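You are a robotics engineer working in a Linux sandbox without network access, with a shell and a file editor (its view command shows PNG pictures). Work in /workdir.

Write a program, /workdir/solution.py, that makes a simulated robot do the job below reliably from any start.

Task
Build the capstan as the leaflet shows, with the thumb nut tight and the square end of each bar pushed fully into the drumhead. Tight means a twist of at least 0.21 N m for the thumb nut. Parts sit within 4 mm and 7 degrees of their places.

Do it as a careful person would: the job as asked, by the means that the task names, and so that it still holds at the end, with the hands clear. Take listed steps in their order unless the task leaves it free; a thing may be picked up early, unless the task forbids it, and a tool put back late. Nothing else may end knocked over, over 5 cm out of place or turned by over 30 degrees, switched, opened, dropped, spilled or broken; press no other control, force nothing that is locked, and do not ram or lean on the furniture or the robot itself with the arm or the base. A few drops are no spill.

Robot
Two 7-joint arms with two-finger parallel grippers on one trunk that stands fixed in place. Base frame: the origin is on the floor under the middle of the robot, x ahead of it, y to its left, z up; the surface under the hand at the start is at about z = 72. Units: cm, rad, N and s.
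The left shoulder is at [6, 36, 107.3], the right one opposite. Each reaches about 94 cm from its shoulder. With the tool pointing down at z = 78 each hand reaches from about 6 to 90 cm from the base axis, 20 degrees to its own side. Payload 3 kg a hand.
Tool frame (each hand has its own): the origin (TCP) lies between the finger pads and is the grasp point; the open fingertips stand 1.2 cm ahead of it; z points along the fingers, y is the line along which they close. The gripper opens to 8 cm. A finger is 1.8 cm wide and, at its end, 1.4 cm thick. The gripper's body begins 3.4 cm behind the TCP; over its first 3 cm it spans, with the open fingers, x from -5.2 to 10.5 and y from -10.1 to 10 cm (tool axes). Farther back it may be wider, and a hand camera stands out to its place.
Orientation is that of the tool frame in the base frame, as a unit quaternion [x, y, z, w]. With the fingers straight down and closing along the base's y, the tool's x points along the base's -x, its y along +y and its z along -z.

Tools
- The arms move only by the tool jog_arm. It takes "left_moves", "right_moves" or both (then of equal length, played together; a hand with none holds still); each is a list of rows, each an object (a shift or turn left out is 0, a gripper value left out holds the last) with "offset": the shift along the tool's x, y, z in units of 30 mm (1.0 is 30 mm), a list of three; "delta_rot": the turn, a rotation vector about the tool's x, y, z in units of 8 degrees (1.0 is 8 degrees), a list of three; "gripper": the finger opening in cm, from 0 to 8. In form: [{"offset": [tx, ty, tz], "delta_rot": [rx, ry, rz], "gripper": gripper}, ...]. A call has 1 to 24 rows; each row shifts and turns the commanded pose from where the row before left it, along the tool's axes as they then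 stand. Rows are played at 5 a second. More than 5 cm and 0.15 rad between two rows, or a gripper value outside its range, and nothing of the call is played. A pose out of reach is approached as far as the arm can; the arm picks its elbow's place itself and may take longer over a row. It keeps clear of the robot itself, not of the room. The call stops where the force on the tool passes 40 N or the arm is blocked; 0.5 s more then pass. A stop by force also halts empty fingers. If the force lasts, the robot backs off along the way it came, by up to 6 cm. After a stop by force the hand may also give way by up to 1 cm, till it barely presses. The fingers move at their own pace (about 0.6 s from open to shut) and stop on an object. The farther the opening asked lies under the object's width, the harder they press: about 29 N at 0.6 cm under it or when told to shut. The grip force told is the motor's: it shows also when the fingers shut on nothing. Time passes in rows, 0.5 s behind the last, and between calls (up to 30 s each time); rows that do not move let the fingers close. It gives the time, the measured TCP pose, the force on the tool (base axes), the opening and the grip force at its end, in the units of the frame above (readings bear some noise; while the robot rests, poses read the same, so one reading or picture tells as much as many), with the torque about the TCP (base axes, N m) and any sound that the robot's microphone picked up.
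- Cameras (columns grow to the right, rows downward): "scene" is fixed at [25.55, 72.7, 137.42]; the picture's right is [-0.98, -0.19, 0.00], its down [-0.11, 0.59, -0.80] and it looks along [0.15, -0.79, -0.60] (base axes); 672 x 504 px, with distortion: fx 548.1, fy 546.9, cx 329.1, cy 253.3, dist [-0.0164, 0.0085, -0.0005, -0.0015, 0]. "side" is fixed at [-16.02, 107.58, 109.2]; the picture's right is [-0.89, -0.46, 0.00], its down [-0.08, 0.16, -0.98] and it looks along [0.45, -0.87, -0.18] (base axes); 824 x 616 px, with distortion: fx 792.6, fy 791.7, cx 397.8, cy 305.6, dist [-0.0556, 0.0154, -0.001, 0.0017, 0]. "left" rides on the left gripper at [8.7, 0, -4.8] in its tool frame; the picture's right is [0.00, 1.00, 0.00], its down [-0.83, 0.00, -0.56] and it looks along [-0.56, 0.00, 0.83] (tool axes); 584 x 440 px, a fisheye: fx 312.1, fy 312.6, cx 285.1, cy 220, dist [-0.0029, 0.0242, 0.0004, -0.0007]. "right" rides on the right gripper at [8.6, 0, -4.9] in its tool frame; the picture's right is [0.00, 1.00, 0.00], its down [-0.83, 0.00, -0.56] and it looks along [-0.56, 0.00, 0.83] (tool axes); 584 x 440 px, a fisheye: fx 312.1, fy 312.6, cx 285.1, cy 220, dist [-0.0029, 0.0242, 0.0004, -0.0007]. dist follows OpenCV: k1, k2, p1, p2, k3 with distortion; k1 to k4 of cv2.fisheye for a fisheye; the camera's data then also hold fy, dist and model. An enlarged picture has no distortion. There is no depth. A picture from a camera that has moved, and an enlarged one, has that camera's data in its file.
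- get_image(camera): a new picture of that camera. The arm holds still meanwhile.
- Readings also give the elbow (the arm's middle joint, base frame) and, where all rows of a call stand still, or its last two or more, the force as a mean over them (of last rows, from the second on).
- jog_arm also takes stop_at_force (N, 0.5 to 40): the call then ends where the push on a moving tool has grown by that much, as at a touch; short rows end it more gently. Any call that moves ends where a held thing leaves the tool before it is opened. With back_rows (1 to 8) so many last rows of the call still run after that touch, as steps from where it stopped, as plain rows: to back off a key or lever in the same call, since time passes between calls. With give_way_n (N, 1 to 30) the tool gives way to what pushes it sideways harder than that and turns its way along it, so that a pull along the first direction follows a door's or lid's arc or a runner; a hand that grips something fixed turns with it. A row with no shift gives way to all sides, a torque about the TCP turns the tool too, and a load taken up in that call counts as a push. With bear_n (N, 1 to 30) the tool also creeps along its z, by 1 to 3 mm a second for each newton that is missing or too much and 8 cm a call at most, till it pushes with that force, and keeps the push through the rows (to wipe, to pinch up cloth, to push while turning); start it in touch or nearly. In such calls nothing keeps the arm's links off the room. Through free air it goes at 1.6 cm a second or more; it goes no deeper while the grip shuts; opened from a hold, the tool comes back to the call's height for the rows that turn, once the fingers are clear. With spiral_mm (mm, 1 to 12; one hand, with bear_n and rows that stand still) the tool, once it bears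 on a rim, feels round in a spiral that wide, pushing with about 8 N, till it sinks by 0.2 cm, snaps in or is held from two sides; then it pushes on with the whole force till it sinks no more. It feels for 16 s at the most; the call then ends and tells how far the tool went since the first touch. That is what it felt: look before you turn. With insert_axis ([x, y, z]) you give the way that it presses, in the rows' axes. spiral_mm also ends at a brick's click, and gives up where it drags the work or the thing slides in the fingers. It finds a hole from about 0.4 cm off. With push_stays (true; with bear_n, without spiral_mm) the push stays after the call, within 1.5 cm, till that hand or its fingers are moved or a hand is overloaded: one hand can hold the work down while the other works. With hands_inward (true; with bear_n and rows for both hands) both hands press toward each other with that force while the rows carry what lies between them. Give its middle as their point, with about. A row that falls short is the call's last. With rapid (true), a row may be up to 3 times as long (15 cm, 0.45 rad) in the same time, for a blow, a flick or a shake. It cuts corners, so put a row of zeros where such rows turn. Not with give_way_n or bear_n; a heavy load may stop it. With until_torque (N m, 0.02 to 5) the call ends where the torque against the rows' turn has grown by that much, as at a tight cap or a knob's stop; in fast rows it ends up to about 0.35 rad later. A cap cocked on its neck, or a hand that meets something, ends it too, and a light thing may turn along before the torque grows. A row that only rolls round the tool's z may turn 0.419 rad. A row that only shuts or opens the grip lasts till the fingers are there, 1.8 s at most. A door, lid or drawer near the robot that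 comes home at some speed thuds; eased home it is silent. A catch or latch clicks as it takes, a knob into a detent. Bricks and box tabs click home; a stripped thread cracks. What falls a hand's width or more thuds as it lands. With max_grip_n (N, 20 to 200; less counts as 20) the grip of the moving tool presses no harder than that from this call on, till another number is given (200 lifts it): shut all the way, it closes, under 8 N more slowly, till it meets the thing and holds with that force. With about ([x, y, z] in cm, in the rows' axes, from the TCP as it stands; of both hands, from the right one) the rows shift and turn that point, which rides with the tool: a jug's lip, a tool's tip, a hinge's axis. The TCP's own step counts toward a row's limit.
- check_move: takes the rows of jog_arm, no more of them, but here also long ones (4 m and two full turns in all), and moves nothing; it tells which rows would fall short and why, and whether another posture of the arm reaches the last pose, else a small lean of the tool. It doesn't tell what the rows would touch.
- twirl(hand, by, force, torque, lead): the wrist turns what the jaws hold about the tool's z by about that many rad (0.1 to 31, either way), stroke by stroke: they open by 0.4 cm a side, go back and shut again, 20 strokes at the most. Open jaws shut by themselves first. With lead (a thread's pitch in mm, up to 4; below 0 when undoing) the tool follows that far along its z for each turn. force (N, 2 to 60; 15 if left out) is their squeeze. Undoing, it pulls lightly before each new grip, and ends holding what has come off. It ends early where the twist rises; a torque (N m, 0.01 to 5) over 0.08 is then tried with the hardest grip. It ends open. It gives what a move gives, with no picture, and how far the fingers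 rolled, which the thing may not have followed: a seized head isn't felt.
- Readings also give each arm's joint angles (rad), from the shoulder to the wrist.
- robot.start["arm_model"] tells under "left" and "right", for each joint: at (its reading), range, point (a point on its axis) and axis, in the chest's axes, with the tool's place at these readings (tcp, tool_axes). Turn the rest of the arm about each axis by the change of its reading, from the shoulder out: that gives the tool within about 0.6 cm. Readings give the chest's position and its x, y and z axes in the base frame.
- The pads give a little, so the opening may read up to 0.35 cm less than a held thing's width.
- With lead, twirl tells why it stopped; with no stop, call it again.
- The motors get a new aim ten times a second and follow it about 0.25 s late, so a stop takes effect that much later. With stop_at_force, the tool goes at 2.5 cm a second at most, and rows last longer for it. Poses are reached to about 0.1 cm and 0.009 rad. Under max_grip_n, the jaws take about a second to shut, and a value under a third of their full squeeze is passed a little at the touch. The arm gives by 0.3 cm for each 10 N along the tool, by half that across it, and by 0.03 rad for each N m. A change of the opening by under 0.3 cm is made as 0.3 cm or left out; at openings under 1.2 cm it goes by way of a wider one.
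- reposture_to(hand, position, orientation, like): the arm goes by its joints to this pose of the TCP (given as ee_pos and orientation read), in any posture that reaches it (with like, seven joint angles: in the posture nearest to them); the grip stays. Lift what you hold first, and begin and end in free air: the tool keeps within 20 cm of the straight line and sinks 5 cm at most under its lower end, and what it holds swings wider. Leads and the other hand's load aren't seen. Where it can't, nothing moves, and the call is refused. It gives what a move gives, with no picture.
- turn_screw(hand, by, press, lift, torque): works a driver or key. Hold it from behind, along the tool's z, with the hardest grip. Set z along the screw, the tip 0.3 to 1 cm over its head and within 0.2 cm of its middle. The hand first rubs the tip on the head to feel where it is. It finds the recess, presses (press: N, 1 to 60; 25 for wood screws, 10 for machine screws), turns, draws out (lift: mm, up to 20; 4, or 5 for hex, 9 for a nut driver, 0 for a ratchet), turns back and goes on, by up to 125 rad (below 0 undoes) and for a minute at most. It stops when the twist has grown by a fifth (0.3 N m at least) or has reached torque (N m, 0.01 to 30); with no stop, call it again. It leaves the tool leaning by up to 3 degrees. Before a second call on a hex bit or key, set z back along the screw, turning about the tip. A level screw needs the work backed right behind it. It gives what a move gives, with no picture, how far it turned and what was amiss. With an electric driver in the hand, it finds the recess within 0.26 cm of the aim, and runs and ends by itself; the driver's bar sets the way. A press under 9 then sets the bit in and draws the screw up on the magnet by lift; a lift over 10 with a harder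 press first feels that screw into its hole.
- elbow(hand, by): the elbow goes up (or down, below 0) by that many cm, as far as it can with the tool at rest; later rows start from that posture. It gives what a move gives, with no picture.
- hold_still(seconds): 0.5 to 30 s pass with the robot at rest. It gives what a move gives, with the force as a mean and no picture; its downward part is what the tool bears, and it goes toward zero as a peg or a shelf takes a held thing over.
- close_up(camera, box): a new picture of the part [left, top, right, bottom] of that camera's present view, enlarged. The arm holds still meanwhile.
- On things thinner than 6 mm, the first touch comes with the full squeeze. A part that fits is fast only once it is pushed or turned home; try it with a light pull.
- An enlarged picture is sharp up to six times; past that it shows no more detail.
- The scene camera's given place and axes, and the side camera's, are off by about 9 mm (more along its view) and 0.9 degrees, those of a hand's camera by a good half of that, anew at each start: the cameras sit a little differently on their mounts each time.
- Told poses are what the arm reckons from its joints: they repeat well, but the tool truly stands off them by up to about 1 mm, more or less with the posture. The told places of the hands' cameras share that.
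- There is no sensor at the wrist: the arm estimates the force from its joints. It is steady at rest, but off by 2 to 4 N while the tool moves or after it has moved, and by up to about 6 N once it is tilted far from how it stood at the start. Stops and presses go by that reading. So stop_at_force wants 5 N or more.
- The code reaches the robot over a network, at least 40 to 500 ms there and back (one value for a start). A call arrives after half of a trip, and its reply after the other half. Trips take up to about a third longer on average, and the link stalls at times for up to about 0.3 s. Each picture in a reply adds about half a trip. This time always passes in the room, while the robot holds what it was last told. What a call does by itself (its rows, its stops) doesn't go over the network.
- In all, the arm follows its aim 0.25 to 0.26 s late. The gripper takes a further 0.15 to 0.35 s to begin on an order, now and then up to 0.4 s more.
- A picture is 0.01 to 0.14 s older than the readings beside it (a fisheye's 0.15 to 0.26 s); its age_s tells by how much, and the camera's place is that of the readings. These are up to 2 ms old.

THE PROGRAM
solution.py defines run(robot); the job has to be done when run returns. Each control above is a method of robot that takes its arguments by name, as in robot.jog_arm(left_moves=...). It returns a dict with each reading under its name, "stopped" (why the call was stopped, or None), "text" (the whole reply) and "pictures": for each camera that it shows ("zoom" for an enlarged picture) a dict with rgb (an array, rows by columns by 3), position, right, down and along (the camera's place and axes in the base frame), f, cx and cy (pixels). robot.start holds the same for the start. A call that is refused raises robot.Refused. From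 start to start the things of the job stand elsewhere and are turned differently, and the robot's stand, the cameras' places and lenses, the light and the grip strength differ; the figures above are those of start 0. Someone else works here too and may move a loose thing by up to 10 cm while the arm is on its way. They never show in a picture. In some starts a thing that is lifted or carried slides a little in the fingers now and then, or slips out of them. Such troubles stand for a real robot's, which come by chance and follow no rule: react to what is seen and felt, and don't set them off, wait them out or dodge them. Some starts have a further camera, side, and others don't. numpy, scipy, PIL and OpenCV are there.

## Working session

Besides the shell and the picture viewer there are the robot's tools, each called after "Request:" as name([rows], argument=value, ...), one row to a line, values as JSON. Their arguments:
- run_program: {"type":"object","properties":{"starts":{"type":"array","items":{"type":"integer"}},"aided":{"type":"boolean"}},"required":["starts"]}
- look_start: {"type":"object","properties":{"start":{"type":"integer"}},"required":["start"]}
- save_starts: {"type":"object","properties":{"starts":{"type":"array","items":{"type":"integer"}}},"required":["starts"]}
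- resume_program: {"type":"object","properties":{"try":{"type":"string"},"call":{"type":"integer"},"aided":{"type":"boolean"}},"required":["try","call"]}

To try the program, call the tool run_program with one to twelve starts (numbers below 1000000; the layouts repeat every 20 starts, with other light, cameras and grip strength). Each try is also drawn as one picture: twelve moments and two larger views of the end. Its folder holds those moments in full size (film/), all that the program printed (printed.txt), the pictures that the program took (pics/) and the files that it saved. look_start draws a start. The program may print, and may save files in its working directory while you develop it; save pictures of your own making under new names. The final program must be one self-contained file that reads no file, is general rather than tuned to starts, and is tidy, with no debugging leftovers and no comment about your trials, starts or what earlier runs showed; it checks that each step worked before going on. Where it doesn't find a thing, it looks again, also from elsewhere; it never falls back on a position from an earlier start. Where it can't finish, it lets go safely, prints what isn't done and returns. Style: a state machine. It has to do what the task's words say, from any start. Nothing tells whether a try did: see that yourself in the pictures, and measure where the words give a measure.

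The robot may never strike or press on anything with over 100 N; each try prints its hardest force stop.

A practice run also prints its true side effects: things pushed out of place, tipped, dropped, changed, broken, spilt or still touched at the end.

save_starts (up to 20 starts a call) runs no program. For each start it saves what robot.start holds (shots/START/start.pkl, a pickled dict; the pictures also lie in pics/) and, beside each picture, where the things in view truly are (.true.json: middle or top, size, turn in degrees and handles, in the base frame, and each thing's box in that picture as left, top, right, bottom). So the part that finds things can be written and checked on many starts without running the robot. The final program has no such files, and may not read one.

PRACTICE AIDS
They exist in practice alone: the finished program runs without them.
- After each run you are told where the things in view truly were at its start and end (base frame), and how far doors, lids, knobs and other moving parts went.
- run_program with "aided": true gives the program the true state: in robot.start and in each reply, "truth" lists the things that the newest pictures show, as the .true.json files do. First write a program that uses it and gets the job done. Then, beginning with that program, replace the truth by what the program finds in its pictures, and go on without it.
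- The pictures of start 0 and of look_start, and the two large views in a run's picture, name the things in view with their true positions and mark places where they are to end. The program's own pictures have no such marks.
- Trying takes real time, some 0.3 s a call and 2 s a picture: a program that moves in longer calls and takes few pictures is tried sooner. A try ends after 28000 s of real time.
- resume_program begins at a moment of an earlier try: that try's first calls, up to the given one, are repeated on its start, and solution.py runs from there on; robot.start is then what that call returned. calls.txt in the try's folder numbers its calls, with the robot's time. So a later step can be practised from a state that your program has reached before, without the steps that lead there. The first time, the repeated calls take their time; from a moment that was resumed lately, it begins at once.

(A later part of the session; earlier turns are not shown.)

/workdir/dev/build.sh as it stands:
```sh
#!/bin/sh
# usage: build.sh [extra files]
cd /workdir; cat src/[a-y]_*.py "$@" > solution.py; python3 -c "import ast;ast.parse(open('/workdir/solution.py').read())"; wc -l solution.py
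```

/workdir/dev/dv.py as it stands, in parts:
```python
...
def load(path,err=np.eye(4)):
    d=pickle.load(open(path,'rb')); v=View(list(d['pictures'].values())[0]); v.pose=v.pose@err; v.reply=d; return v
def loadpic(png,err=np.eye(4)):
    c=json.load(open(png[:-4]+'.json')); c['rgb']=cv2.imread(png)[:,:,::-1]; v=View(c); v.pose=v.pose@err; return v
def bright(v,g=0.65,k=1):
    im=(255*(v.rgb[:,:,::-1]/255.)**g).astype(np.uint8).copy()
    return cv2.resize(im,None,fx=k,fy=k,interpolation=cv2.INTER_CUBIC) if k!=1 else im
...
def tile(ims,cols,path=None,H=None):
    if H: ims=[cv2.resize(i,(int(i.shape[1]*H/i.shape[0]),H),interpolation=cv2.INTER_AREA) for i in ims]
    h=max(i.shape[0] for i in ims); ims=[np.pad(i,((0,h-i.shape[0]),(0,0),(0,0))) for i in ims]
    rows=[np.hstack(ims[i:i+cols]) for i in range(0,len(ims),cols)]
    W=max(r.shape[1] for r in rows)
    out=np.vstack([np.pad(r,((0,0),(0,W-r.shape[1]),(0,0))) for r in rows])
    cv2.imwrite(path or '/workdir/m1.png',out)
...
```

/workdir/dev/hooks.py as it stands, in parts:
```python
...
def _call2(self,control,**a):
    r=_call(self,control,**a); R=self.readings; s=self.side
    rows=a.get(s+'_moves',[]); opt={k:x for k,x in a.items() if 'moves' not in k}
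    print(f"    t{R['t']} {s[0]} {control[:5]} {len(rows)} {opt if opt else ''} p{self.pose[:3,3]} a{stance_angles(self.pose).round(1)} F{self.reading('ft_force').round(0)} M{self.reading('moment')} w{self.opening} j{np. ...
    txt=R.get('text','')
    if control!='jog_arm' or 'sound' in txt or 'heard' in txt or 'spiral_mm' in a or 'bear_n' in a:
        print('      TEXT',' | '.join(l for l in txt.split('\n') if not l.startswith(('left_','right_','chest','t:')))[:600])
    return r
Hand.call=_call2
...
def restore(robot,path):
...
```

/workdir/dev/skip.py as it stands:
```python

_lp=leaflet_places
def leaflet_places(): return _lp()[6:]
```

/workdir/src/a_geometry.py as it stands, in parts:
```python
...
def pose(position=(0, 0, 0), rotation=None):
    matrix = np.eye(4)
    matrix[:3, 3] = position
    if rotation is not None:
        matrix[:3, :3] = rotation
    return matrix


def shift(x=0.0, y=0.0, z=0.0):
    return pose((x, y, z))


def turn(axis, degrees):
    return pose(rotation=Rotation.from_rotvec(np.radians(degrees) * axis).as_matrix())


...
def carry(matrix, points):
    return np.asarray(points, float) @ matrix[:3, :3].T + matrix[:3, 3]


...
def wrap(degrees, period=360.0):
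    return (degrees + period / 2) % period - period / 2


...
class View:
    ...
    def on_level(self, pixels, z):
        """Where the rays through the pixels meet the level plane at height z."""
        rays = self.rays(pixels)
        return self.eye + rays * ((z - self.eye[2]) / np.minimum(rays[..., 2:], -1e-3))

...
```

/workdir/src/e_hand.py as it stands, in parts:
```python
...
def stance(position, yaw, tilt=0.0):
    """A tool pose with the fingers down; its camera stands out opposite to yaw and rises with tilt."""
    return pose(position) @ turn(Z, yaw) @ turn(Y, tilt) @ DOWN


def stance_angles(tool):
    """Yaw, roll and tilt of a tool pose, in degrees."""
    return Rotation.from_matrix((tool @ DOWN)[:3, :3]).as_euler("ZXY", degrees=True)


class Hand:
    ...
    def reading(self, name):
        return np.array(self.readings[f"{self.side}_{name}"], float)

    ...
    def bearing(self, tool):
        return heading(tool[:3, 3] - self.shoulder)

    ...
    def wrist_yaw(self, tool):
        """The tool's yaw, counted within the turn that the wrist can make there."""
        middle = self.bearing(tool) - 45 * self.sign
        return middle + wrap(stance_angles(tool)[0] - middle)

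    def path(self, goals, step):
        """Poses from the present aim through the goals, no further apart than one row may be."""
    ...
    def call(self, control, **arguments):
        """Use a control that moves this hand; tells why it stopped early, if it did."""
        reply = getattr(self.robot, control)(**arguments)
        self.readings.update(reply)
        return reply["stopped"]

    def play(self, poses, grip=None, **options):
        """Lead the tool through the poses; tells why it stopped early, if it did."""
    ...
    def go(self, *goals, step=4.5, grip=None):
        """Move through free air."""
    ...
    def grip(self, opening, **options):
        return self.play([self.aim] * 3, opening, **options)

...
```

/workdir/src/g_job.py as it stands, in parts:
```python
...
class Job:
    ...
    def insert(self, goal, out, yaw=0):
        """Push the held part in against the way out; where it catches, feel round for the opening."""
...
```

Request:
resume_program(try="runs/014_start0", call=106, aided=true)

```text
start 0: the program ran to its end; ended at 411 s after 20 calls; force stops 0; side effects: none; picture: runs/016_start0/film.png
truly, at the start (base frame, cm): capstan whelp middle [55.5, 18.5, 75.8], turned -90.0 degrees; capstan whelp middle [55.5, 24.0, 75.8], turned -90.0 degrees; capstan whelp middle [49.5, 18.5, 75.8], turned -90.0 degrees; capstan whelp middle [49.5, 24.0, 75.8], turned -90.0 degrees; capstan whelp middle [43.5, 18.5, 75.8], turned -90.0 degrees; capstan whelp middle [43.5, 24.0, 75.8], turned -90.0 degrees; drumhead middle [31.8, 3.1, 74.5], turned 87.0 degrees; capstan bar middle [56.5, -24.0, 74.1], turned -90.0 degrees; capstan bar middle [52.3, -24.0, 74.1], turned -90.0 degrees; capstan bar middle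 [48.1, -24.0, 74.1], turned -90.0 degrees; capstan bar middle [43.9, -24.0, 74.1], turned -90.0 degrees; capstan bar middle [39.7, -24.0, 74.1], turned -90.0 degrees; capstan bar middle [35.5, -24.0, 74.1], turned -90.0 degrees; thumb nut middle [39.1, 31.1, 73.8], turned -21.0 degrees; capstan barrel middle [49.0, 0.0, 78.7], turned -90.0 degrees; capstan leaflet middle [78.0, -4.0, 85.3], turned -81.0 degrees
truly, at the end (base frame, cm): capstan whelp middle [55.5, 18.5, 75.8], turned -90.0 degrees; capstan whelp middle [55.5, 24.0, 75.8], turned -90.0 degrees; capstan whelp middle [49.5, 18.5, 75.8], turned -90.0 degrees; capstan whelp middle [49.5, 24.0, 75.8], turned -90.0 degrees; capstan whelp middle [43.5, 18.5, 75.8], turned -90.0 degrees; capstan whelp middle [43.5, 24.0, 75.8], turned -90.0 degrees; drumhead middle [49.2, 0.7, 82.1], turned 89.0 degrees; capstan bar middle [49.1, -6.5, 81.6], turned -91.0 degrees; capstan bar middle [42.9, -2.9, 81.6], turned -150.0 degrees; capstan bar middle [48.1, -24.0, 74.1], turned -90.0 degrees; capstan bar middle [43.9, -24.0, 74.1], turned -90.0 degrees; capstan bar middle [39.7, -24.0, 74.1], turned -90.0 degrees; capstan bar middle [35.5, -24.0, 74.1], turned -90.0 degrees; thumb nut middle [49.2, 0.7, 84.7], turned 69.0 degrees; capstan barrel middle [49.2, 0.7, 78.7], turned -91.0 degrees; capstan board middle [46.0, 0.0, 72.9], turned -90.0 degrees
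RUTH [('umhead', [49.2, 0.7, 82.1], 89.0, 0), ('mb nut', [49.2, 0.7, 84.7], 70.0, 0), ('barrel', [49.2, 0.7, 78.7], -91.0, 0)]
    t384.3 l twirl 0 {'hand': 'left' 'by': 0.6 'force': 25 'torque': 0.28 'lead': 1.25} p[49.1   0.77 85.37] a[-69.4   0.    0. ] F[-0.  1. -2.] M[-0.15 -0.13 -0.02] w4.2 j[6 25 33 125 -23 35 -14] 
      TEXT hardest press of base, trunk or arm so far: 46 N | stops so far: 4 | fingers rolled: 0.593 | strokes: 1
   TRUTH [('umhead', [49.2, 0.7, 82.1], 89.0, 0), ('mb nut', [49.2, 0.7, 84.7], 69.0, 0), ('barrel', [49.2, 0.7, 78.7], -91.0, 0)]
    t390.6 l twirl 0 {'hand': 'left' 'by': 0.6 'force': 25 'torque': 0.35 'lead': 1.25} p[49.18  0.79 85.41] a[-104.2   -0.1   -0.1] F[-2.  1. -2.] M[-0.11 -0.23 -0.14] w4.22 j[2 27 37 125 -26 36 -47] 
      TEXT hardest press of base, trunk or arm so far: 46 N | stops so far: 4 | fingers rolled: 0.593 | strokes: 1
   TRUTH [('umhead', [49.2, 0.7, 82.1], 89.0, 0), ('mb nut', [49.2, 0.7, 84.7], 69.0, 0), ('barrel', [49.2, 0.7, 78.7], -91.0, 0)]
    t397.0 l twirl 0 {'hand': 'left' 'by': 0.6 'force': 25 'torque': 0.45 'lead': 1.25} p[49.26  0.76 85.44] a[-138.2   -0.    -0.1] F[-1.  1. -2.] M[-0.18 -0.12  0.06] w4.25 j[-2 28 41 124 -30 38 -78] 
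      TEXT hardest press of base, trunk or arm so far: 46 N | stops so far: 4 | fingers rolled: 0.593 | strokes: 1
   TRUTH [('umhead', [49.2, 0.7, 82.1], 89.0, 0), ('mb nut', [49.2, 0.7, 84.7], 69.0, 0), ('barrel', [49.2, 0.7, 78.7], -91.0, 0)]
    t403.4 l twirl 0 {'hand': 'left' 'by': 0.6 'force': 25 'torque': 0.6 'lead': 1.25} p[49.23  0.65 85.44] a[-173.     0.     0.1] F[-1.  2. -3.] M[-0.27 -0.15 -0.14] w4.25 j[-7 31 46 124 -35 39 -110] 
      TEXT hardest press of base, trunk or arm so far: 46 N | stops so far: 4 | fingers rolled: 0.593 | strokes: 1
   TRUTH [('umhead', [49.2, 0.7, 82.1], 89.0, 0), ('mb nut', [49.2, 0.7, 84.7], 69.0, 0), ('barrel', [49.2, 0.7, 78.7], -91.0, 0)]
    t409.8 l twirl 0 {'hand': 'left' 'by': 0.6 'force': 25 'torque': 0.9 'lead': 1.25} p[49.25  0.63 85.46] a[152.7   0.1  -0.2] F[ 1.  1. -2.] M[-0.09 -0.05 -0.04] w4.25 j[-12 34 51 123 -41 42 -141] 
      TEXT hardest press of base, trunk or arm so far: 46 N | stops so far: 4 | fingers rolled: 0.593 | strokes: 1
   TRUTH [('umhead', [49.2, 0.7, 82.1], 89.0, 0), ('mb nut', [49.2, 0.7, 84.7], 69.0, 0), ('barrel', [49.2, 0.7, 78.7], -91.0, 0)]
    t411.2 l jog_a 3  p[49.21  0.69 91.38] a[152.7   0.   -0.1] F[-1.  2. -3.] M[-0.4  -0.18 -0.09] w4.25 j[-19 28 59 123 -33 47 -146]
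```

```bash
cd /workdir && head -8 runs/016_start0/printed.txt | cut -c1-330
```

```text
    t363.8 r jog_a 4  p[ 48.97 -13.33  90.3 ] a[89.8  0.   0. ] F[ 1.  1. -0.] M[0.08 0.22 0.1 ] w1.85 j[-53 34 80 137 -48 48 -29] 
    t366.5 r jog_a 13  p[ 43.95 -25.51  95.8 ] a[56.  -0.6 -0.2] F[0. 0. 1.] M[ 0.    0.21 -0.18] w1.85 j[-102 35 115 153 -42 52 -10] stopped in row 7 (right hand): the arm was blocked
the right hand was stopped: stopped in row 7 (right hand): the arm was blocked; the commanded pose is now the measured one
    t368.4 r jog_a 8  p[ 43.23 -27.06  96.17] a[52.  -0.7 -0.2] F[ 1. -0.  0.] M[ 0.06  0.2  -0.24] w1.85 j[-109 35 120 155 -40 52 -9] stopped in row 2 (right hand): the arm was blocked (forearm on something outside)
the right hand was stopped: stopped in row 2 (right hand): the arm was blocked (forearm on something outside); the commanded pose is now the measured one
    t370.3 r jog_a 8  p[ 42.46 -28.8   96.63] a[47.  -0.8 -0.1] F[0. 1. 0.] M[-0.05  0.12 -0.28] w1.85 j[-116 36 124 156 -39 52 -7] stopped in row 3 (right hand): the arm was blocked
the right hand was stopped: stopped in row 3 (right hand): the arm was blocked; the commanded pose is now the measured one
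    t372.2 r jog_a 7  p[ 41.59 -30.96  97.24] a[41.1 -1.  -0.1] F[ 1. -0.  1.] M[ 0.22  0.28 -0.05] w1.85 j[-124 37 129 158 -37 53 -5] stopped in row 3 (right hand): the arm was blocked
```

```bash
cd /workdir && ls shots/*/pics/*side*.png | head -20; python3 - <<'E'
import sys; sys.path.insert(0,'dev')
from dv import *
fs=sorted(glob.glob('shots/*/pics/*side*.png'))[:4]
tile([bright(loadpic(f)) for f in fs],2,H=520)
E
```

```text
shots/0/pics/000_side.png
shots/1/pics/000_side.png
shots/10/pics/000_side.png
shots/11/pics/000_side.png
shots/12/pics/000_side.png
shots/13/pics/000_side.png
shots/14/pics/000_side.png
shots/15/pics/000_side.png
shots/16/pics/000_side.png
shots/17/pics/000_side.png
shots/18/pics/000_side.png
shots/19/pics/000_side.png
shots/2/pics/000_side.png
shots/3/pics/000_side.png
shots/4/pics/000_side.png
shots/5/pics/000_side.png
shots/6/pics/000_side.png
shots/7/pics/000_side.png
shots/8/pics/000_side.png
shots/9/pics/000_side.png
```

View /workdir/m1.png

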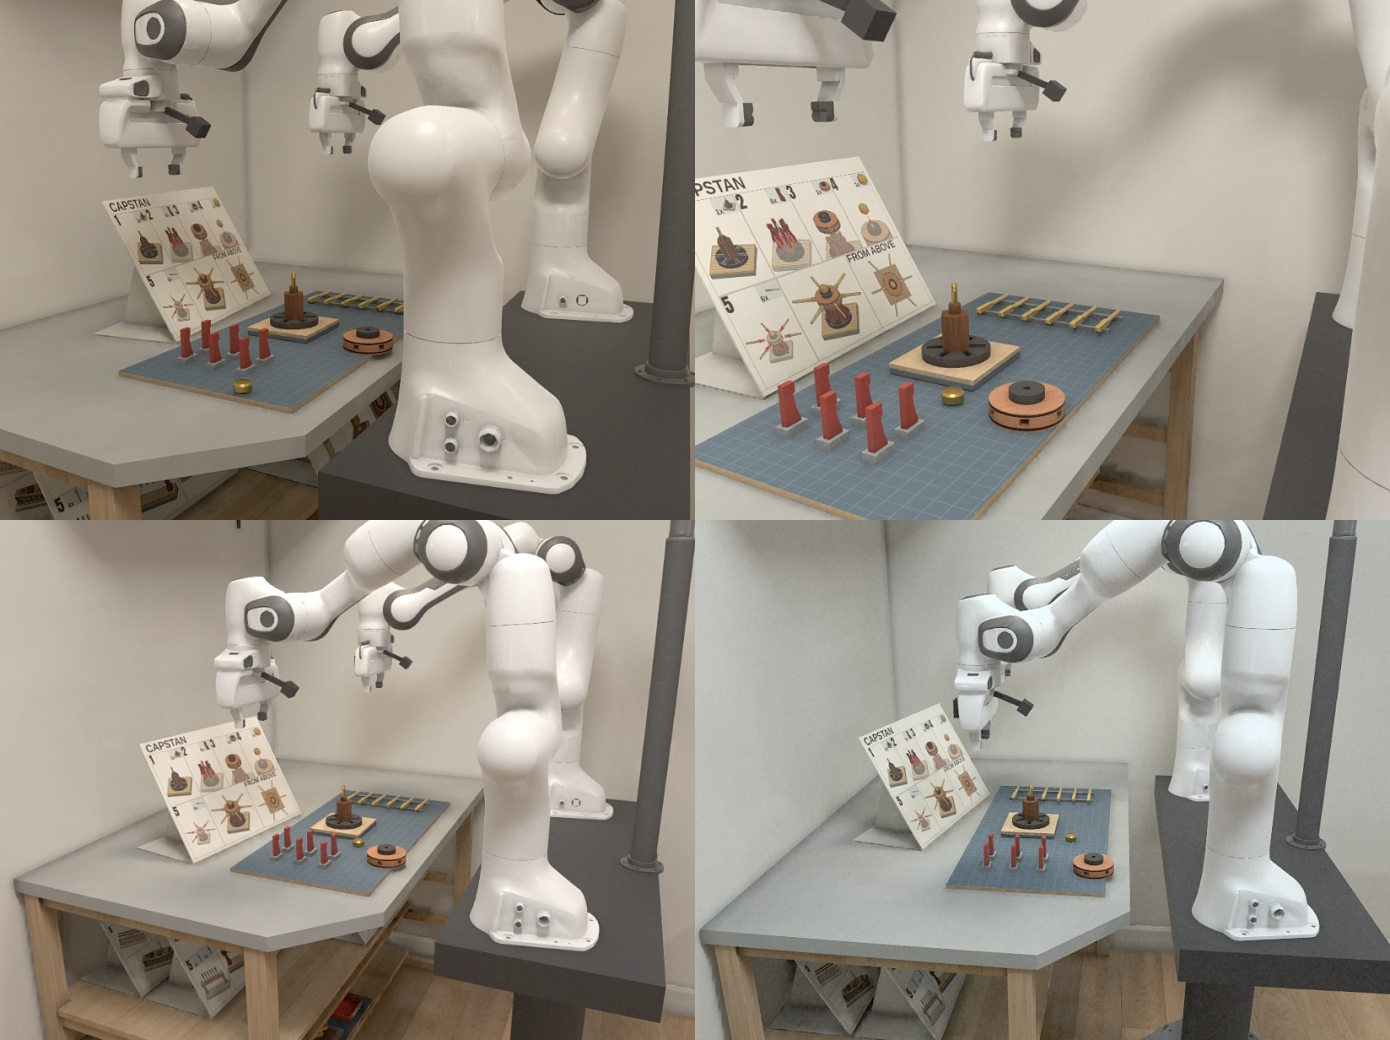

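```bash
cd /workdir && cat > dev/kin.py <<'E'
from dv import *
st=pickle.load(open('/workdir/shots/0/start.pkl','rb'))
def fk(side,q):
    m=st['arm_model'][side]; T=shift(z=107.3); pts=[]
    for a,p,ax,qq in zip(m['at'],m['point'],m['axis'],q):
        pts.append(carry(T,p)); T=T@pose(p)@turn(np.array(ax),np.degrees(qq-a))@pose(-np.array(p))
    return np.array(pts),T@pose(m['tcp'],np.array(m['tool_axes']).T)
E
cd dev; python3 - <<'E'
from kin import *
print(st['arm_model']['right'])
for q in ([-53,34,80,137,-48,48,-29],[-102,35,115,153,-42,52,-10],[-109,35,120,155,-40,52,-9],[-116,36,124,156,-39,52,-7],[-124,37,129,158,-37,53,-5]):
    P,T=fk('right',np.radians(q)); print(P[2],P[3],P[4],T[:3,3])
v=loadpic('/workdir/shots/11/pics/000_side.png'); k=616/520
print('floor',v.on_level(np.array([[(1140-695)*k,(955-520)*k]]),0),'table corner',v.on_level(np.array([[(1128-695)*k,(765-520)*k],[(890-695)*k,(762-520)*k]]),72))
v=loadpic('/workdir/shots/10/pics/000_side.png')
print('floor',v.on_level(np.array([[680*k,(1022-520)*k]]),0),'table corner',v.on_level(np.array([[484*k,(776-520)*k],[270*k,(762-520)*k]]),72))
v=loadpic('/workdir/shots/1/pics/000_side.png')
print('table corner',v.on_level(np.array([[(1224-695)*k,280*k],[(905-695)*k,246*k]]),72))
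E
sed -n 9,14p ../runs/016_start0/printed.txt | cut -c1-200
```

```text
{'at': [0.12339, -0.22864, 0.12514, 2.3082, 0.03211, 1.06046, 0.22934], 'range': [[-2.86234, 2.86234], [-1.72788, 1.72788], [-2.86234, 2.86234], [0.10472, 3.03687], [-2.86234, 2.86234], [-0.57596, 3.12414], [-3.64774, 2.07694]], 'point': [[6.0, -36.0, 0.0], [6.0, -36.0, 0.0], [-1.11, -36.88, 30.78], [6.68, -34.88, 32.63], [43.17, -26.08, 21.07], [43.17, -26.08, 21.07], [51.74, -24.08, 10.37]], 'axis': [[0.0, 0.0, 1.0], [-0.1231, 0.9924, 0.0], [-0.2249, -0.0279, 0.974], [-0.2427, 0.9697, -0.0283], [0.8497, 0.1985, -0.4884], [-0.2276, 0.9738, -0.0002], [0.0001, -0.0002, -1.0]], 'slides': [False, False, False, False, False, False, False], 'tcp': [51.74, -24.08, 0.37], 'tool_axes': [[-1.0, -0.0003, -0.0001], [-0.0003, 1.0, -0.0002], [0.0001, -0.0002, -1.0]]}
[ 16.637 -50.111 133.501] [ 23.842 -46.169 132.692] [ 44.417 -20.745 110.947] [ 48.512 -13.065  90.207]
[  2.234 -53.73  133.188] [ 10.145 -52.49  135.182] [ 37.533 -31.671 116.234] [ 43.598 -25.445  95.488]
[  0.101 -53.139 133.188] [  7.961 -52.27  135.548] [ 36.381 -32.787 116.697] [ 42.778 -26.958  95.937]
[ -2.14  -52.696 132.868] [  5.648 -52.34  135.574] [ 35.668 -34.577 117.522] [ 42.87 -29.06  96.94]
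[ -4.633 -51.768 132.54 ] [  3.006 -51.916 135.659] [ 34.337 -36.086 118.041] [ 41.783 -31.233  97.379]
floor [[ 16.165 -66.9     0.   ]] table corner [[ 23.821 -68.74   72.   ]
 [104.484 -61.479  72.   ]]
floor [[-37.129 -63.836   0.   ]] table corner [[ 33.26  -74.946  72.   ]
 [110.54  -62.832  72.   ]]
table corner [[ 34.609 -57.919  72.   ]
 [113.399 -55.217  72.   ]]
the right hand was stopped: stopped in row 3 (right hand): the arm was blocked; the commanded pose is now the measured one
    t375.7 l jog_a 13  p[48.9   0.58 89.13] a[-35.3  -0.1   0.1] F[-2.  1. -3.] M[-0.12 -0.22 -0.08] w4.18 j[5 20 35 125 -18 39 16] 
    t377.3 l jog_a 5  p[48.97  0.63 85.37] a[-35.3  -0.1   0.1] F[-0.  3. -4.] M[-0.21 -0.04  0.15] w4.18 j[7 25 32 125 -22 35 19] 
   TRUTH [('umhead', [49.2, 0.7, 82.1], 89.0, 0), ('mb nut', [49.2, 0.7, 84.7], 70.0, 0), ('barrel', [49.2, 0.7, 78.7], -91.0, 0)]
    t384.3 l twirl 0 {'hand': 'left' 'by': 0.6 'force': 25 'torque': 0.28 'lead': 1.25} p[49.1   0.77 85.37] a[-69.4   0.    0. ] F[-0.  1. -2.] M[-0.15 -0.13 -0.02] w4.2 j[6 25 33 125 -23 35 -14] 
      TEXT hardest press of base, trunk or arm so far: 46 N | stops so far: 4 | fingers rolled: 0.593 | strokes: 1
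```

```bash
cd /workdir && sed -n 64,69p runs/014_start0/calls.txt; cat > dev/x3.py <<'E'

def run(robot):
    job=restore(robot,'/workdir/runs/014_start0/state_294.2.pkl'); L,R=job.hands
    def tr():
        T=robot.get_image(camera='scene').get('truth',[])
        T={t['name'][-3:]:t for t in T if t['centre'][2]>78 and t['name'][-3:] in('nut','rel')}
        print('   TRUTH',[(k,t['centre'],t['yaw']) for k,t in T.items()],'grip',L.reading('gripper_force')); return T
    L.aim=L.pose; tr()
    L.call('twirl',hand='left',by=16,force=25,torque=0.1,lead=1.25); L.aim=L.pose; T=tr()
    yaw=stance_angles(L.pose)[0]; y2=yaw+30+wrap(T['nut']['yaw']+15-yaw,30)
    p=L.pose[:3,3]
    L.go(stance(p,y2+20),stance(p,y2),step=1); L.grip(0); tr()
    for k in range(14):
        L.play([L.aim,L.aim@turn(Z,2.5)]+[L.aim@turn(Z,2.5)]*2)
        if k%2: tr()
    L.grip(4.2); tr()
    L.go(shift(z=9)@L.aim)
    def like(h,tool):
        s=h.sign; b=h.bearing(tool)
        return np.radians([-s*b,15,0,115,0,45,s*(wrap(h.wrist_yaw(tool))-b)])
    for h,x,y,z,yaw in ((L,45,20,95,0),(L,60,0,95,-150),(L,50,20,95,90),(L,36,40,100,0),(R,50,-22,95,90),(R,50,-5,95,-90),(R,55,5,95,-150),(R,50,-22,95,90),(R,36,-30,100,10)):
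        tool=stance((x,y,z),yaw); q=like(h,tool); q[6]=h.sign*np.radians(h.wrist_yaw(tool)-h.bearing(tool))
        print('like',np.degrees(q).round())
        try: h.call('reposture_to',hand=h.side,position=[x,y,z],orientation=Rotation.from_matrix(tool[:3,:3]).as_quat().tolist(),like=q.tolist())
        except robot.Refused as e: print('refused',e)
        print('   elbow',h.reading('elbow'))
E
dev/build.sh dev/hooks.py dev/skip.py dev/x3.py
```

```text
64 115.4 s jog_arm
65 116.9 s jog_arm
66 172.0 s twirl
67 235.9 s twirl
68 292.9 s twirl
69 294.2 s jog_arm
1290 solution.py
```

Request:
resume_program(try="runs/014_start0", call=67, aided=true)

```text
start 0: the program ran to its end; ended at 231 s after 39 calls; force stops 0; side effects: none; picture: runs/017_start0/film.png
truly, at the start (base frame, cm): capstan whelp middle [55.5, 18.5, 75.8], turned -90.0 degrees; capstan whelp middle [55.5, 24.0, 75.8], turned -90.0 degrees; capstan whelp middle [49.5, 18.5, 75.8], turned -90.0 degrees; capstan whelp middle [49.5, 24.0, 75.8], turned -90.0 degrees; capstan whelp middle [43.5, 18.5, 75.8], turned -90.0 degrees; capstan whelp middle [43.5, 24.0, 75.8], turned -90.0 degrees; drumhead middle [31.8, 3.1, 74.5], turned 87.0 degrees; capstan bar middle [56.5, -24.0, 74.1], turned -90.0 degrees; capstan bar middle [52.3, -24.0, 74.1], turned -90.0 degrees; capstan bar middle [48.1, -24.0, 74.1], turned -90.0 degrees; capstan bar middle [43.9, -24.0, 74.1], turned -90.0 degrees; capstan bar middle [39.7, -24.0, 74.1], turned -90.0 degrees; capstan bar middle [35.5, -24.0, 74.1], turned -90.0 degrees; thumb nut middle [39.1, 31.1, 73.8], turned -21.0 degrees; capstan barrel middle [49.0, 0.0, 78.7], turned -90.0 degrees; capstan leaflet middle [78.0, -4.0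, 85.3], turned -81.0 degrees
truly, at the end (base frame, cm): capstan whelp middle [55.5, 18.5, 75.8], turned -90.0 degrees; capstan whelp middle [55.5, 24.0, 75.8], turned -90.0 degrees; capstan whelp middle [49.5, 18.5, 75.8], turned -90.0 degrees; capstan whelp middle [49.5, 24.0, 75.8], turned -90.0 degrees; capstan whelp middle [43.5, 18.5, 75.8], turned -90.0 degrees; capstan whelp middle [43.5, 24.0, 75.8], turned -90.0 degrees; drumhead middle [48.9, 0.0, 82.1], turned 90.0 degrees; capstan bar middle [56.5, -24.0, 74.1], turned -90.0 degrees; capstan bar middle [52.3, -24.0, 74.1], turned -90.0 degrees; capstan bar middle [48.1, -24.0, 74.1], turned -90.0 degrees; capstan bar middle [43.9, -24.0, 74.1], turned -90.0 degrees; capstan bar middle [39.7, -24.0, 74.1], turned -90.0 degrees; capstan bar middle [35.5, -24.0, 74.1], turned -90.0 degrees; thumb nut middle [48.9, -0.1, 84.7], turned 47.0 degrees; capstan barrel middle [48.9, 0.0, 78.7], turned -90.0 degrees; capstan board middle [46.0, 0.0, 72.9], turned -90.0 degrees
 'position': [36 40 100] 'orientation': [0.0 1.0 0.0 0.0] 'like': [-0.13255153229667402 0.2617993877991494 0.0 2.007128639793479 0.0 0.7853981633974483 -0.13255153229667402]} p[ 36.04  39.99 100.04] a[ 0.1  0.1 -0.1] F[-0.  1. -1.] M[ 0.06 -0.16 -0.11] w4.16 j[-7 -41 0 167 0 54 -7] 
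      TEXT 
   elbow [ -8.39  34.21 136.6 ]
like [ 18.  15.   0. 115.   0.  45. -72.]
    t212.0 r repos 0 {'hand': 'right' 'position': [50 -22 95] 'orientation': [-0.7071067811865475 0.7071067811865477 0.0 0.0] 'like': [0.3080527810237764 0.2617993877991494 0.0 2.007128639793479 0.0 0.7853981633974483 -1.2627435457711198]} p[ 49.97 -21.99  94.99] a[89.8  0.1  0.2] F[ 1. -1.  0.] M[0.25 0.2  0.02] w8.01 j[15 -4 3 143 0 41 -72] 
      TEXT 
   elbow [ 11.7 -34.1 139.4]
like [ 35.  15.   0. 115.   0.  45. 125.]
    t217.3 r repos 0 {'hand': 'right' 'position': [50 -5 95] 'orientation': [0.7071067811865475 0.7071067811865477 0.0 0.0] 'like': [0.6137700950165683 0.2617993877991494 0.0 2.007128639793479 0.0 0.7853981633974483 2.184566421811464]} p[49.99 -4.96 95.02] a[-89.8  -0.   -0.2] F[-1. -0. -0.] M[ 0.07  0.05 -0.15] w8.01 j[74 10 -39 128 9 45 119] 
      TEXT 
   elbow [ 14.3  -26.2  137.29]
like [  40.   15.    0.  115.    0.   45. -170.]
    t224.9 r repos 0 {'hand': 'right' 'position': [55 5 95] 'orientation': [0.9659258262890682 0.2588190451025207 0.0 0.0] 'like': [0.6967422815300108 0.2617993877991494 0.0 2.007128639793479 0.0 0.7853981633974483 -2.968449147658081]} p[55.    5.   95.03] a[-150.3    0.2   -0.1] F[-0. -1.  0.] M[-0.05  0.02  0.  ] w8.01 j[33 23 8 105 -4 52 -167] 
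      TEXT 
   elbow [ 22.1 -24.2 133.1]
like [ 18.  15.   0. 115.   0.  45. -72.]
    t228.0 r repos 0 {'hand': 'right' 'position': [50 -22 95] 'orientation': [-0.7071067811865475 0.7071067811865477 0.0 0.0] 'like': [0.3080527810237764 0.2617993877991494 0.0 2.007128639793479 0.0 0.7853981633974483 -1.2627435457711198]} p[ 50.01 -22.01  94.97] a[90.1  0.1 -0.1] F[ 1.  1. -1.] M[-0.16  0.3  -0.08] w8.01 j[25 -4 -8 143 -1 41 -72] 
      TEXT 
   elbow [ 11.89 -34.41 139.41]
like [ 11.  15.   0. 115.   0.  45.   1.]
    t230.6 r repos 0 {'hand': 'right' 'position': [36 -30 100] 'orientation': [-0.08715574274765815 0.9961946980917454 0.0 0.0] 'like': [0.19739555984988075 0.2617993877991494 0.0 2.007128639793479 0.0 0.7853981633974483 0.02286263465044805]} p[ 36.02 -29.99 100.02] a[ 9.9 -0.  -0.2] F[ 1. -0. -0.] M[0.13 0.29 0.05] w8.01 j[9 -40 2 167 2 54 0] 
      TEXT 
   elbow [ -8.01 -37.89 136.8 ]
```

```bash
cd /workdir && head -34 runs/017_start0/printed.txt | cut -c1-250
```

```text
   TRUTH [('nut', [48.9, -0.1, 84.7], 48.0), ('rel', [48.9, 0.0, 78.7], -90.0)] grip 0.0
    t166.5 l twirl 0 {'hand': 'left' 'by': 16 'force': 25 'torque': 0.1 'lead': 1.25} p[48.9   0.17 86.81] a[-85.1  -1.    0.5] F[-2.  0. -1.] M[-0.06 -0.22 -0.04] w0.02 j[1 26 39 124 -25 39 -28] the jaws are shut, and hold nothing
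      TEXT fingers rolled: 0.0 | strokes: 0 | stopped: the jaws are shut, and hold nothing
   TRUTH [('nut', [48.9, -0.1, 84.7], 48.0), ('rel', [48.9, 0.0, 78.7], -90.0)] grip 0.1
    t170.1 l jog_a 14  p[48.86  0.21 86.81] a[-56.9   0.2  -0. ] F[-2.  1. -1.] M[-0.12 -0.27 -0.02] w0.02 j[6 23 33 125 -21 37 -2] 
    t171.2 l jog_a 2  p[48.87  0.2  86.83] a[-56.8   0.1   0.1] F[-2.  1. -1.] M[-0.12 -0.27 -0.02] w0.02 j[6 23 33 125 -21 37 -2] 
   TRUTH [('nut', [48.9, -0.1, 84.7], 47.0), ('rel', [48.9, 0.0, 78.7], -90.0)] grip 0.1
    t172.6 l jog_a 3  p[48.87  0.2  86.83] a[-59.2   0.1  -0.1] F[-1.  0. -2.] M[ 0.02 -0.1  -0.02] w0.02 j[6 23 33 125 -21 37 -5] 
    t173.9 l jog_a 3  p[48.86  0.2  86.83] a[-61.8   0.1  -0.1] F[-1.  2. -3.] M[-0.09 -0.23 -0.03] w0.02 j[6 24 34 125 -22 37 -7] 
   TRUTH [('nut', [48.9, -0.1, 84.7], 47.0), ('rel', [48.9, 0.0, 78.7], -90.0)] grip 0.0
    t175.3 l jog_a 3  p[48.86  0.19 86.83] a[-64.4   0.1  -0.1] F[-1.  1. -4.] M[-0.14 -0.23 -0.08] w0.02 j[5 24 34 125 -22 37 -9] 
    t176.6 l jog_a 3  p[48.86  0.18 86.84] a[-66.7   0.1  -0.1] F[-0.  1. -3.] M[-0.09 -0.14 -0.09] w0.02 j[5 24 35 125 -22 37 -11] 
   TRUTH [('nut', [48.9, -0.1, 84.7], 47.0), ('rel', [48.9, 0.0, 78.7], -90.0)] grip 0.1
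    t178.1 l jog_a 3  p[48.86  0.18 86.85] a[-69.1   0.1  -0.1] F[-1.  1. -3.] M[-0.06 -0.09 -0.03] w0.02 j[4 24 35 125 -23 37 -14] 
    t179.3 l jog_a 3  p[48.86  0.18 86.85] a[-71.6   0.1  -0.1] F[ 0.  2. -3.] M[-0.27  0.03  0.02] w0.02 j[4 24 36 125 -23 37 -16] 
   TRUTH [('nut', [48.9, -0.1, 84.7], 47.0), ('rel', [48.9, 0.0, 78.7], -90.0)] grip 0.0
    t180.8 l jog_a 3  p[48.86  0.18 86.8 ] a[-74.4   0.1  -0.1] F[-2.  1. -2.] M[-0.16 -0.19 -0.09] w0.02 j[4 24 36 125 -23 37 -18] 
    t182.1 l jog_a 3  p[48.87  0.18 86.82] a[-76.6   0.1  -0.1] F[-1.  2. -2.] M[-0.16 -0.13 -0.09] w0.02 j[3 24 36 125 -24 37 -20] 
   TRUTH [('nut', [48.9, -0.1, 84.7], 47.0), ('rel', [48.9, 0.0, 78.7], -90.0)] grip 0.0
    t183.6 l jog_a 3  p[48.87  0.18 86.83] a[-79.3   0.1  -0.1] F[-2.  2. -4.] M[-0.13 -0.22 -0.04] w0.02 j[3 25 37 125 -24 37 -23] 
    t184.8 l jog_a 3  p[48.86  0.17 86.84] a[-82.    0.1  -0.1] F[-2.  1. -4.] M[-0.2  -0.19 -0.08] w0.02 j[2 25 37 125 -24 38 -25] 
   TRUTH [('nut', [48.9, -0.1, 84.7], 47.0), ('rel', [48.9, 0.0, 78.7], -90.0)] grip 0.1
    t186.2 l jog_a 3  p[48.85  0.16 86.85] a[-84.4   0.2  -0.1] F[-1.  1. -4.] M[-0.16 -0.11  0.01] w0.02 j[2 25 38 125 -25 38 -28] 
    t187.5 l jog_a 3  p[48.85  0.15 86.85] a[-86.7   0.2  -0.1] F[-2.  1. -3.] M[-0.19 -0.28 -0.13] w0.02 j[1 25 38 125 -25 38 -30] 
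   TRUTH [('nut', [48.9, -0.1, 84.7], 47.0), ('rel', [48.9, 0.0, 78.7], -90.0)] grip 0.1
    t189.0 l jog_a 3  p[48.85  0.15 86.8 ] a[-89.4   0.2  -0.1] F[-2.  3. -3.] M[-0.28 -0.18 -0.08] w0.02 j[1 25 38 125 -25 38 -32] 
    t190.2 l jog_a 3  p[48.85  0.14 86.81] a[-91.9   0.2  -0.1] F[-2.  3. -3.] M[-0.38 -0.16 -0.06] w0.02 j[1 25 39 125 -26 38 -34] 
   TRUTH [('nut', [48.9, -0.1, 84.7], 47.0), ('rel', [48.9, 0.0, 78.7], -90.0)] grip 0.1
    t191.9 l jog_a 2  p[48.83  0.15 86.83] a[-91.8   0.1   0.4] F[-1.  2. -3.] M[-0.17 -0.15 -0.02] w4.16 j[1 25 39 124 -26 39 -34] 
   TRUTH [('nut', [48.9, -0.1, 84.7], 47.0), ('rel', [48.9, 0.0, 78.7], -90.0)] grip 0.0
    t193.4 l jog_a 3  p[48.91  0.14 95.85] a[-91.9  -0.2   0.2] F[-3.  1. -4.] M[-0.13 -0.39 -0.07] w4.16 j[-5 14 46 123 -14 48 -42] 
like [ 22.  15.   0. 115.   0.  45.  22.]
    t195.7 l repos 0 {'hand': 'left' 'position': [45 20 95] 'orientation': [0.0 1.0 0.0 0.0] 'like': [0.3893167218331409 0.2617993877991494 0.0 2.007128639793479 0.0 0.7853981633974483 0.3893167218331409]} p[44.96 20.05 95.01] a[ 0.3 -0.3 -0.2] F[-0.
      TEXT 
```

```bash
cd /workdir && sed -n 60,72p runs/017_start0/calls.txt; echo; sed -n 60,70p runs/016_start0/calls.txt; ls runs/017_start0/film; sed -n 34,48p runs/017_start0/printed.txt | sed 's/{.*}//' | cut -c1-200
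```

```text
60 108.2 s jog_arm
61 109.5 s jog_arm
62 113.3 s jog_arm
63 113.5 s close_up
64 115.2 s jog_arm
65 116.5 s jog_arm
66 162.0 s twirl
67 164.1 s twirl
68 164.3 s get_image
69 166.5 s twirl
70 166.6 s get_image
71 170.1 s jog_arm
72 171.2 s jog_arm

60 108.2 s jog_arm
61 109.5 s jog_arm
62 113.5 s jog_arm
63 113.6 s close_up
64 115.4 s jog_arm
65 116.9 s jog_arm
66 172.0 s twirl
67 235.9 s twirl
68 292.9 s twirl
69 294.2 s jog_arm
70 297.6 s jog_arm
00_91s.png
01_103s.png
02_115s.png
03_162s.png
04_167s.png
05_174s.png
06_180s.png
07_185s.png
08_190s.png
09_192s.png
10_217s.png
11_231s.png
      TEXT 
   elbow [  8.09  35.   139.9 ]
like [  34.   15.    0.  115.    0.   45. -116.]
    t199.8 l repos 0  p[60.05 -0.02 95.04] a[-150.3   -0.    -0.1] F[-1.  2. -4.] M[-0.29 -0.15 -0.05] w4.16 j[31 25 3 103 -1 53 -116] 
      TEXT 
   elbow [ 23.5   24.99 132.59]
like [ 20.  15.   0. 115.   0.  45. 110.]
    t205.8 l repos 0  p[50.04 20.   95.  ] a[90.1 -0.1 -0.1] F[-2.  1. -4.] M[ 0.03 -0.29 -0.08] w4.16 j[-1 -3 21 142 1 41 109] 
      TEXT 
   elbow [ 11.99  33.2  139.28]
like [ -8.  15.   0. 115.   0.  45.  -8.]
    t209.4 l repos 0  p[ 36.04  39.99 100.04] a[ 0.1  0.1 -0.1] F[-0.  1. -1.] M[ 0.06 -0.16 -0.11] w4.16 j[-7 -41 0 167 0 54 -7] 
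      TEXT 
   elbow [ -8.39  34.21 136.6 ]
like [ 18.  15.   0. 115.   0.  45. -72.]
```

```bash
cd /workdir && python3 - <<'E'
p='dev/hooks.py'; s=open(p).read()
s=s.replace("opt={k:x for k,x in a.items() if 'moves' not in k}","opt={k:(np.round(x,2).tolist() if isinstance(x,(list,float)) else x) for k,x in a.items() if 'moves' not in k and k not in('hand','position','orientation','like')}")
s=s.replace("""        print('      TEXT',' | '.join(l for l in txt.split('\\n') if not l.startswith(('left_','right_','chest','t:')))[:600])""","""        txt=' | '.join(l for l in txt.split('\\n') if l and not l.startswith(('left_','right_','chest','t:')))[:600]
        if txt: print('      TEXT',txt)""")
open(p,'w').write(s)
E
cat > dev/x3.py <<'E'

def run(robot):
    job=restore(robot,'/workdir/runs/014_start0/state_294.2.pkl'); L,R=job.hands
    def tr():
        T=robot.get_image(camera='scene').get('truth',[])
        T={t['name'][-3:]:t for t in T if t['centre'][2]>78 and t['name'][-3:] in('nut','rel')}
        print('   TRUTH',[(k,t['centre'],t['yaw'],t['tilt']) for k,t in T.items()],'grip',L.reading('gripper_force')); return T
    L.aim=L.pose; tr()
    for k in range(16):
        s=L.call('twirl',hand='left',by=2.5,force=20,torque=0.1,lead=1.25); L.aim=L.pose; T=tr()
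        if s: break
    if L.opening<1: return
    yaw=stance_angles(L.pose)[0]; y2=-20+wrap(T['nut']['yaw']+15+20,30)
    p=L.pose[:3,3]
    L.go(stance(p,y2+20),stance(p,y2),step=1); L.grip(0); tr()
    for k in range(14):
        L.play([L.aim,L.aim@turn(Z,2.5)]+[L.aim@turn(Z,2.5)]*2)
        if k%2: tr()
    L.grip(4.2); tr()
    L.go(shift(z=9)@L.aim)
E
dev/build.sh dev/hooks.py dev/skip.py dev/x3.py
```

```text
1285 solution.py
```

Request:
resume_program(try="runs/014_start0", call=65, aided=true)

```text
start 0: the program ran to its end; ended at 457 s after 61 calls; force stops 0; side effects: none; picture: runs/018_start0/film.png
truly, at the start (base frame, cm): capstan whelp middle [55.5, 18.5, 75.8], turned -90.0 degrees; capstan whelp middle [55.5, 24.0, 75.8], turned -90.0 degrees; capstan whelp middle [49.5, 18.5, 75.8], turned -90.0 degrees; capstan whelp middle [49.5, 24.0, 75.8], turned -90.0 degrees; capstan whelp middle [43.5, 18.5, 75.8], turned -90.0 degrees; capstan whelp middle [43.5, 24.0, 75.8], turned -90.0 degrees; drumhead middle [31.8, 3.1, 74.5], turned 87.0 degrees; capstan bar middle [56.5, -24.0, 74.1], turned -90.0 degrees; capstan bar middle [52.3, -24.0, 74.1], turned -90.0 degrees; capstan bar middle [48.1, -24.0, 74.1], turned -90.0 degrees; capstan bar middle [43.9, -24.0, 74.1], turned -90.0 degrees; capstan bar middle [39.7, -24.0, 74.1], turned -90.0 degrees; capstan bar middle [35.5, -24.0, 74.1], turned -90.0 degrees; thumb nut middle [39.1, 31.1, 73.8], turned -21.0 degrees; capstan barrel middle [49.0, 0.0, 78.7], turned -90.0 degrees; capstan leaflet middle [78.0, -4.0, 85.3], turned -81.0 degrees
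truly, at the end (base frame, cm): capstan whelp middle [55.5, 18.5, 75.8], turned -90.0 degrees; capstan whelp middle [55.5, 24.0, 75.8], turned -90.0 degrees; capstan whelp middle [49.5, 18.5, 75.8], turned -90.0 degrees; capstan whelp middle [49.5, 24.0, 75.8], turned -90.0 degrees; capstan whelp middle [43.5, 18.5, 75.8], turned -90.0 degrees; capstan whelp middle [43.5, 24.0, 75.8], turned -90.0 degrees; drumhead middle [48.9, 0.2, 82.1], turned 89.0 degrees; capstan bar middle [56.5, -24.0, 74.1], turned -90.0 degrees; capstan bar middle [52.3, -24.0, 74.1], turned -90.0 degrees; capstan bar middle [48.1, -24.0, 74.1], turned -90.0 degrees; capstan bar middle [43.9, -24.0, 74.1], turned -90.0 degrees; capstan bar middle [39.7, -24.0, 74.1], turned -90.0 degrees; capstan bar middle [35.5, -24.0, 74.1], turned -90.0 degrees; thumb nut middle [48.8, 0.2, 84.7], turned 148.0 degrees; capstan barrel middle [48.8, 0.2, 78.7], turned -90.0 degrees; capstan board middle [46.0, 0.0, 72.9], turned -90.0 degrees
.85  0.17 85.38] a[-20.3   0.1   0. ] F[-2.  2. -3.] M[-0.27 -0.2  -0.1 ] w2.66 j[26 22 13 125 -9 34 26] 
    t440.2 l jog_a 3  p[48.84  0.17 85.38] a[-23.    0.1   0. ] F[ 0.  3. -2.] M[-0.21 -0.04 -0.12] w2.66 j[26 22 14 125 -10 34 24] 
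   TRUTH [('nut', [48.8, 0.2, 84.7], 172.0, 0), ('rel', [48.8, 0.2, 78.7], -90.0, 0)] grip 28.9
    t441.6 l jog_a 3  p[48.84  0.17 85.38] a[-25.5   0.1   0. ] F[-1.  1. -2.] M[-0.03 -0.14 -0.02] w2.66 j[25 22 14 125 -10 34 21] 
    t442.9 l jog_a 3  p[48.84  0.17 85.38] a[-27.7   0.1   0. ] F[-1.  1. -1.] M[-0.09 -0.08 -0.06] w2.66 j[25 22 15 125 -10 34 19] 
   TRUTH [('nut', [48.8, 0.2, 84.7], 167.0, 0), ('rel', [48.8, 0.2, 78.7], -90.0, 0)] grip 28.4
    t444.4 l jog_a 3  p[48.84  0.17 85.38] a[-30.5   0.1   0. ] F[-1.  2. -2.] M[-0.07 -0.1  -0.01] w2.66 j[24 22 15 125 -10 34 17] 
    t445.6 l jog_a 3  p[48.84  0.16 85.38] a[-33.    0.1   0. ] F[ 0.  0. -1.] M[-0.06  0.   -0.07] w2.66 j[24 22 16 125 -11 34 14] 
   TRUTH [('nut', [48.8, 0.2, 84.7], 162.0, 0), ('rel', [48.8, 0.2, 78.7], -90.0, 0)] grip 28.9
    t447.1 l jog_a 3  p[48.84  0.16 85.38] a[-35.6   0.1   0. ] F[ 0.  1. -3.] M[-0.08 -0.12  0.01] w2.66 j[23 22 16 125 -11 34 12] 
    t448.3 l jog_a 3  p[48.84  0.16 85.38] a[-37.7   0.1   0. ] F[-2.  2. -4.] M[-0.12 -0.24  0.03] w2.66 j[23 22 16 125 -11 34 10] 
   TRUTH [('nut', [48.8, 0.2, 84.7], 157.0, 0), ('rel', [48.8, 0.2, 78.7], -90.0, 0)] grip 29.2
    t449.8 l jog_a 3  p[48.84  0.16 85.38] a[-40.3   0.1   0. ] F[-2.  2. -3.] M[-0.28 -0.04 -0.05] w2.66 j[23 22 17 125 -12 34 8] 
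    t451.0 l jog_a 3  p[48.84  0.16 85.38] a[-42.6   0.1   0. ] F[-0.  2. -2.] M[-0.2  -0.09  0.15] w2.66 j[22 22 17 125 -12 34 6] 
   TRUTH [('nut', [48.8, 0.2, 84.7], 153.0, 0), ('rel', [48.8, 0.2, 78.7], -90.0, 0)] grip 28.6
    t452.4 l jog_a 3  p[48.83  0.16 85.38] a[-44.9   0.1  -0.1] F[-2.  3. -2.] M[-0.36 -0.03 -0.06] w2.66 j[22 22 18 125 -12 34 3] 
    t453.7 l jog_a 3  p[48.83  0.15 85.38] a[-47.6   0.    0. ] F[-2.  3. -3.] M[-0.42 -0.13  0.16] w2.66 j[21 23 18 125 -12 34 1] 
   TRUTH [('nut', [48.8, 0.2, 84.7], 148.0, 0), ('rel', [48.8, 0.2, 78.7], -90.0, 0)] grip 28.8
    t455.4 l jog_a 2  p[48.83  0.15 85.38] a[-47.6   0.    0. ] F[-1.  3. -4.] M[-0.37 -0.21 -0.09] w4.18 j[21 23 18 125 -12 34 1] 
   TRUTH [('nut', [48.8, 0.2, 84.7], 148.0, 0), ('rel', [48.8, 0.2, 78.7], -90.0, 0)] grip 0.0
    t456.8 l jog_a 3  p[48.86  0.22 94.37] a[-47.6   0.   -0.1] F[-1. -0. -1.] M[-0.01 -0.22 -0.17] w4.18 j[19 12 21 124 -6 45 -3]
```

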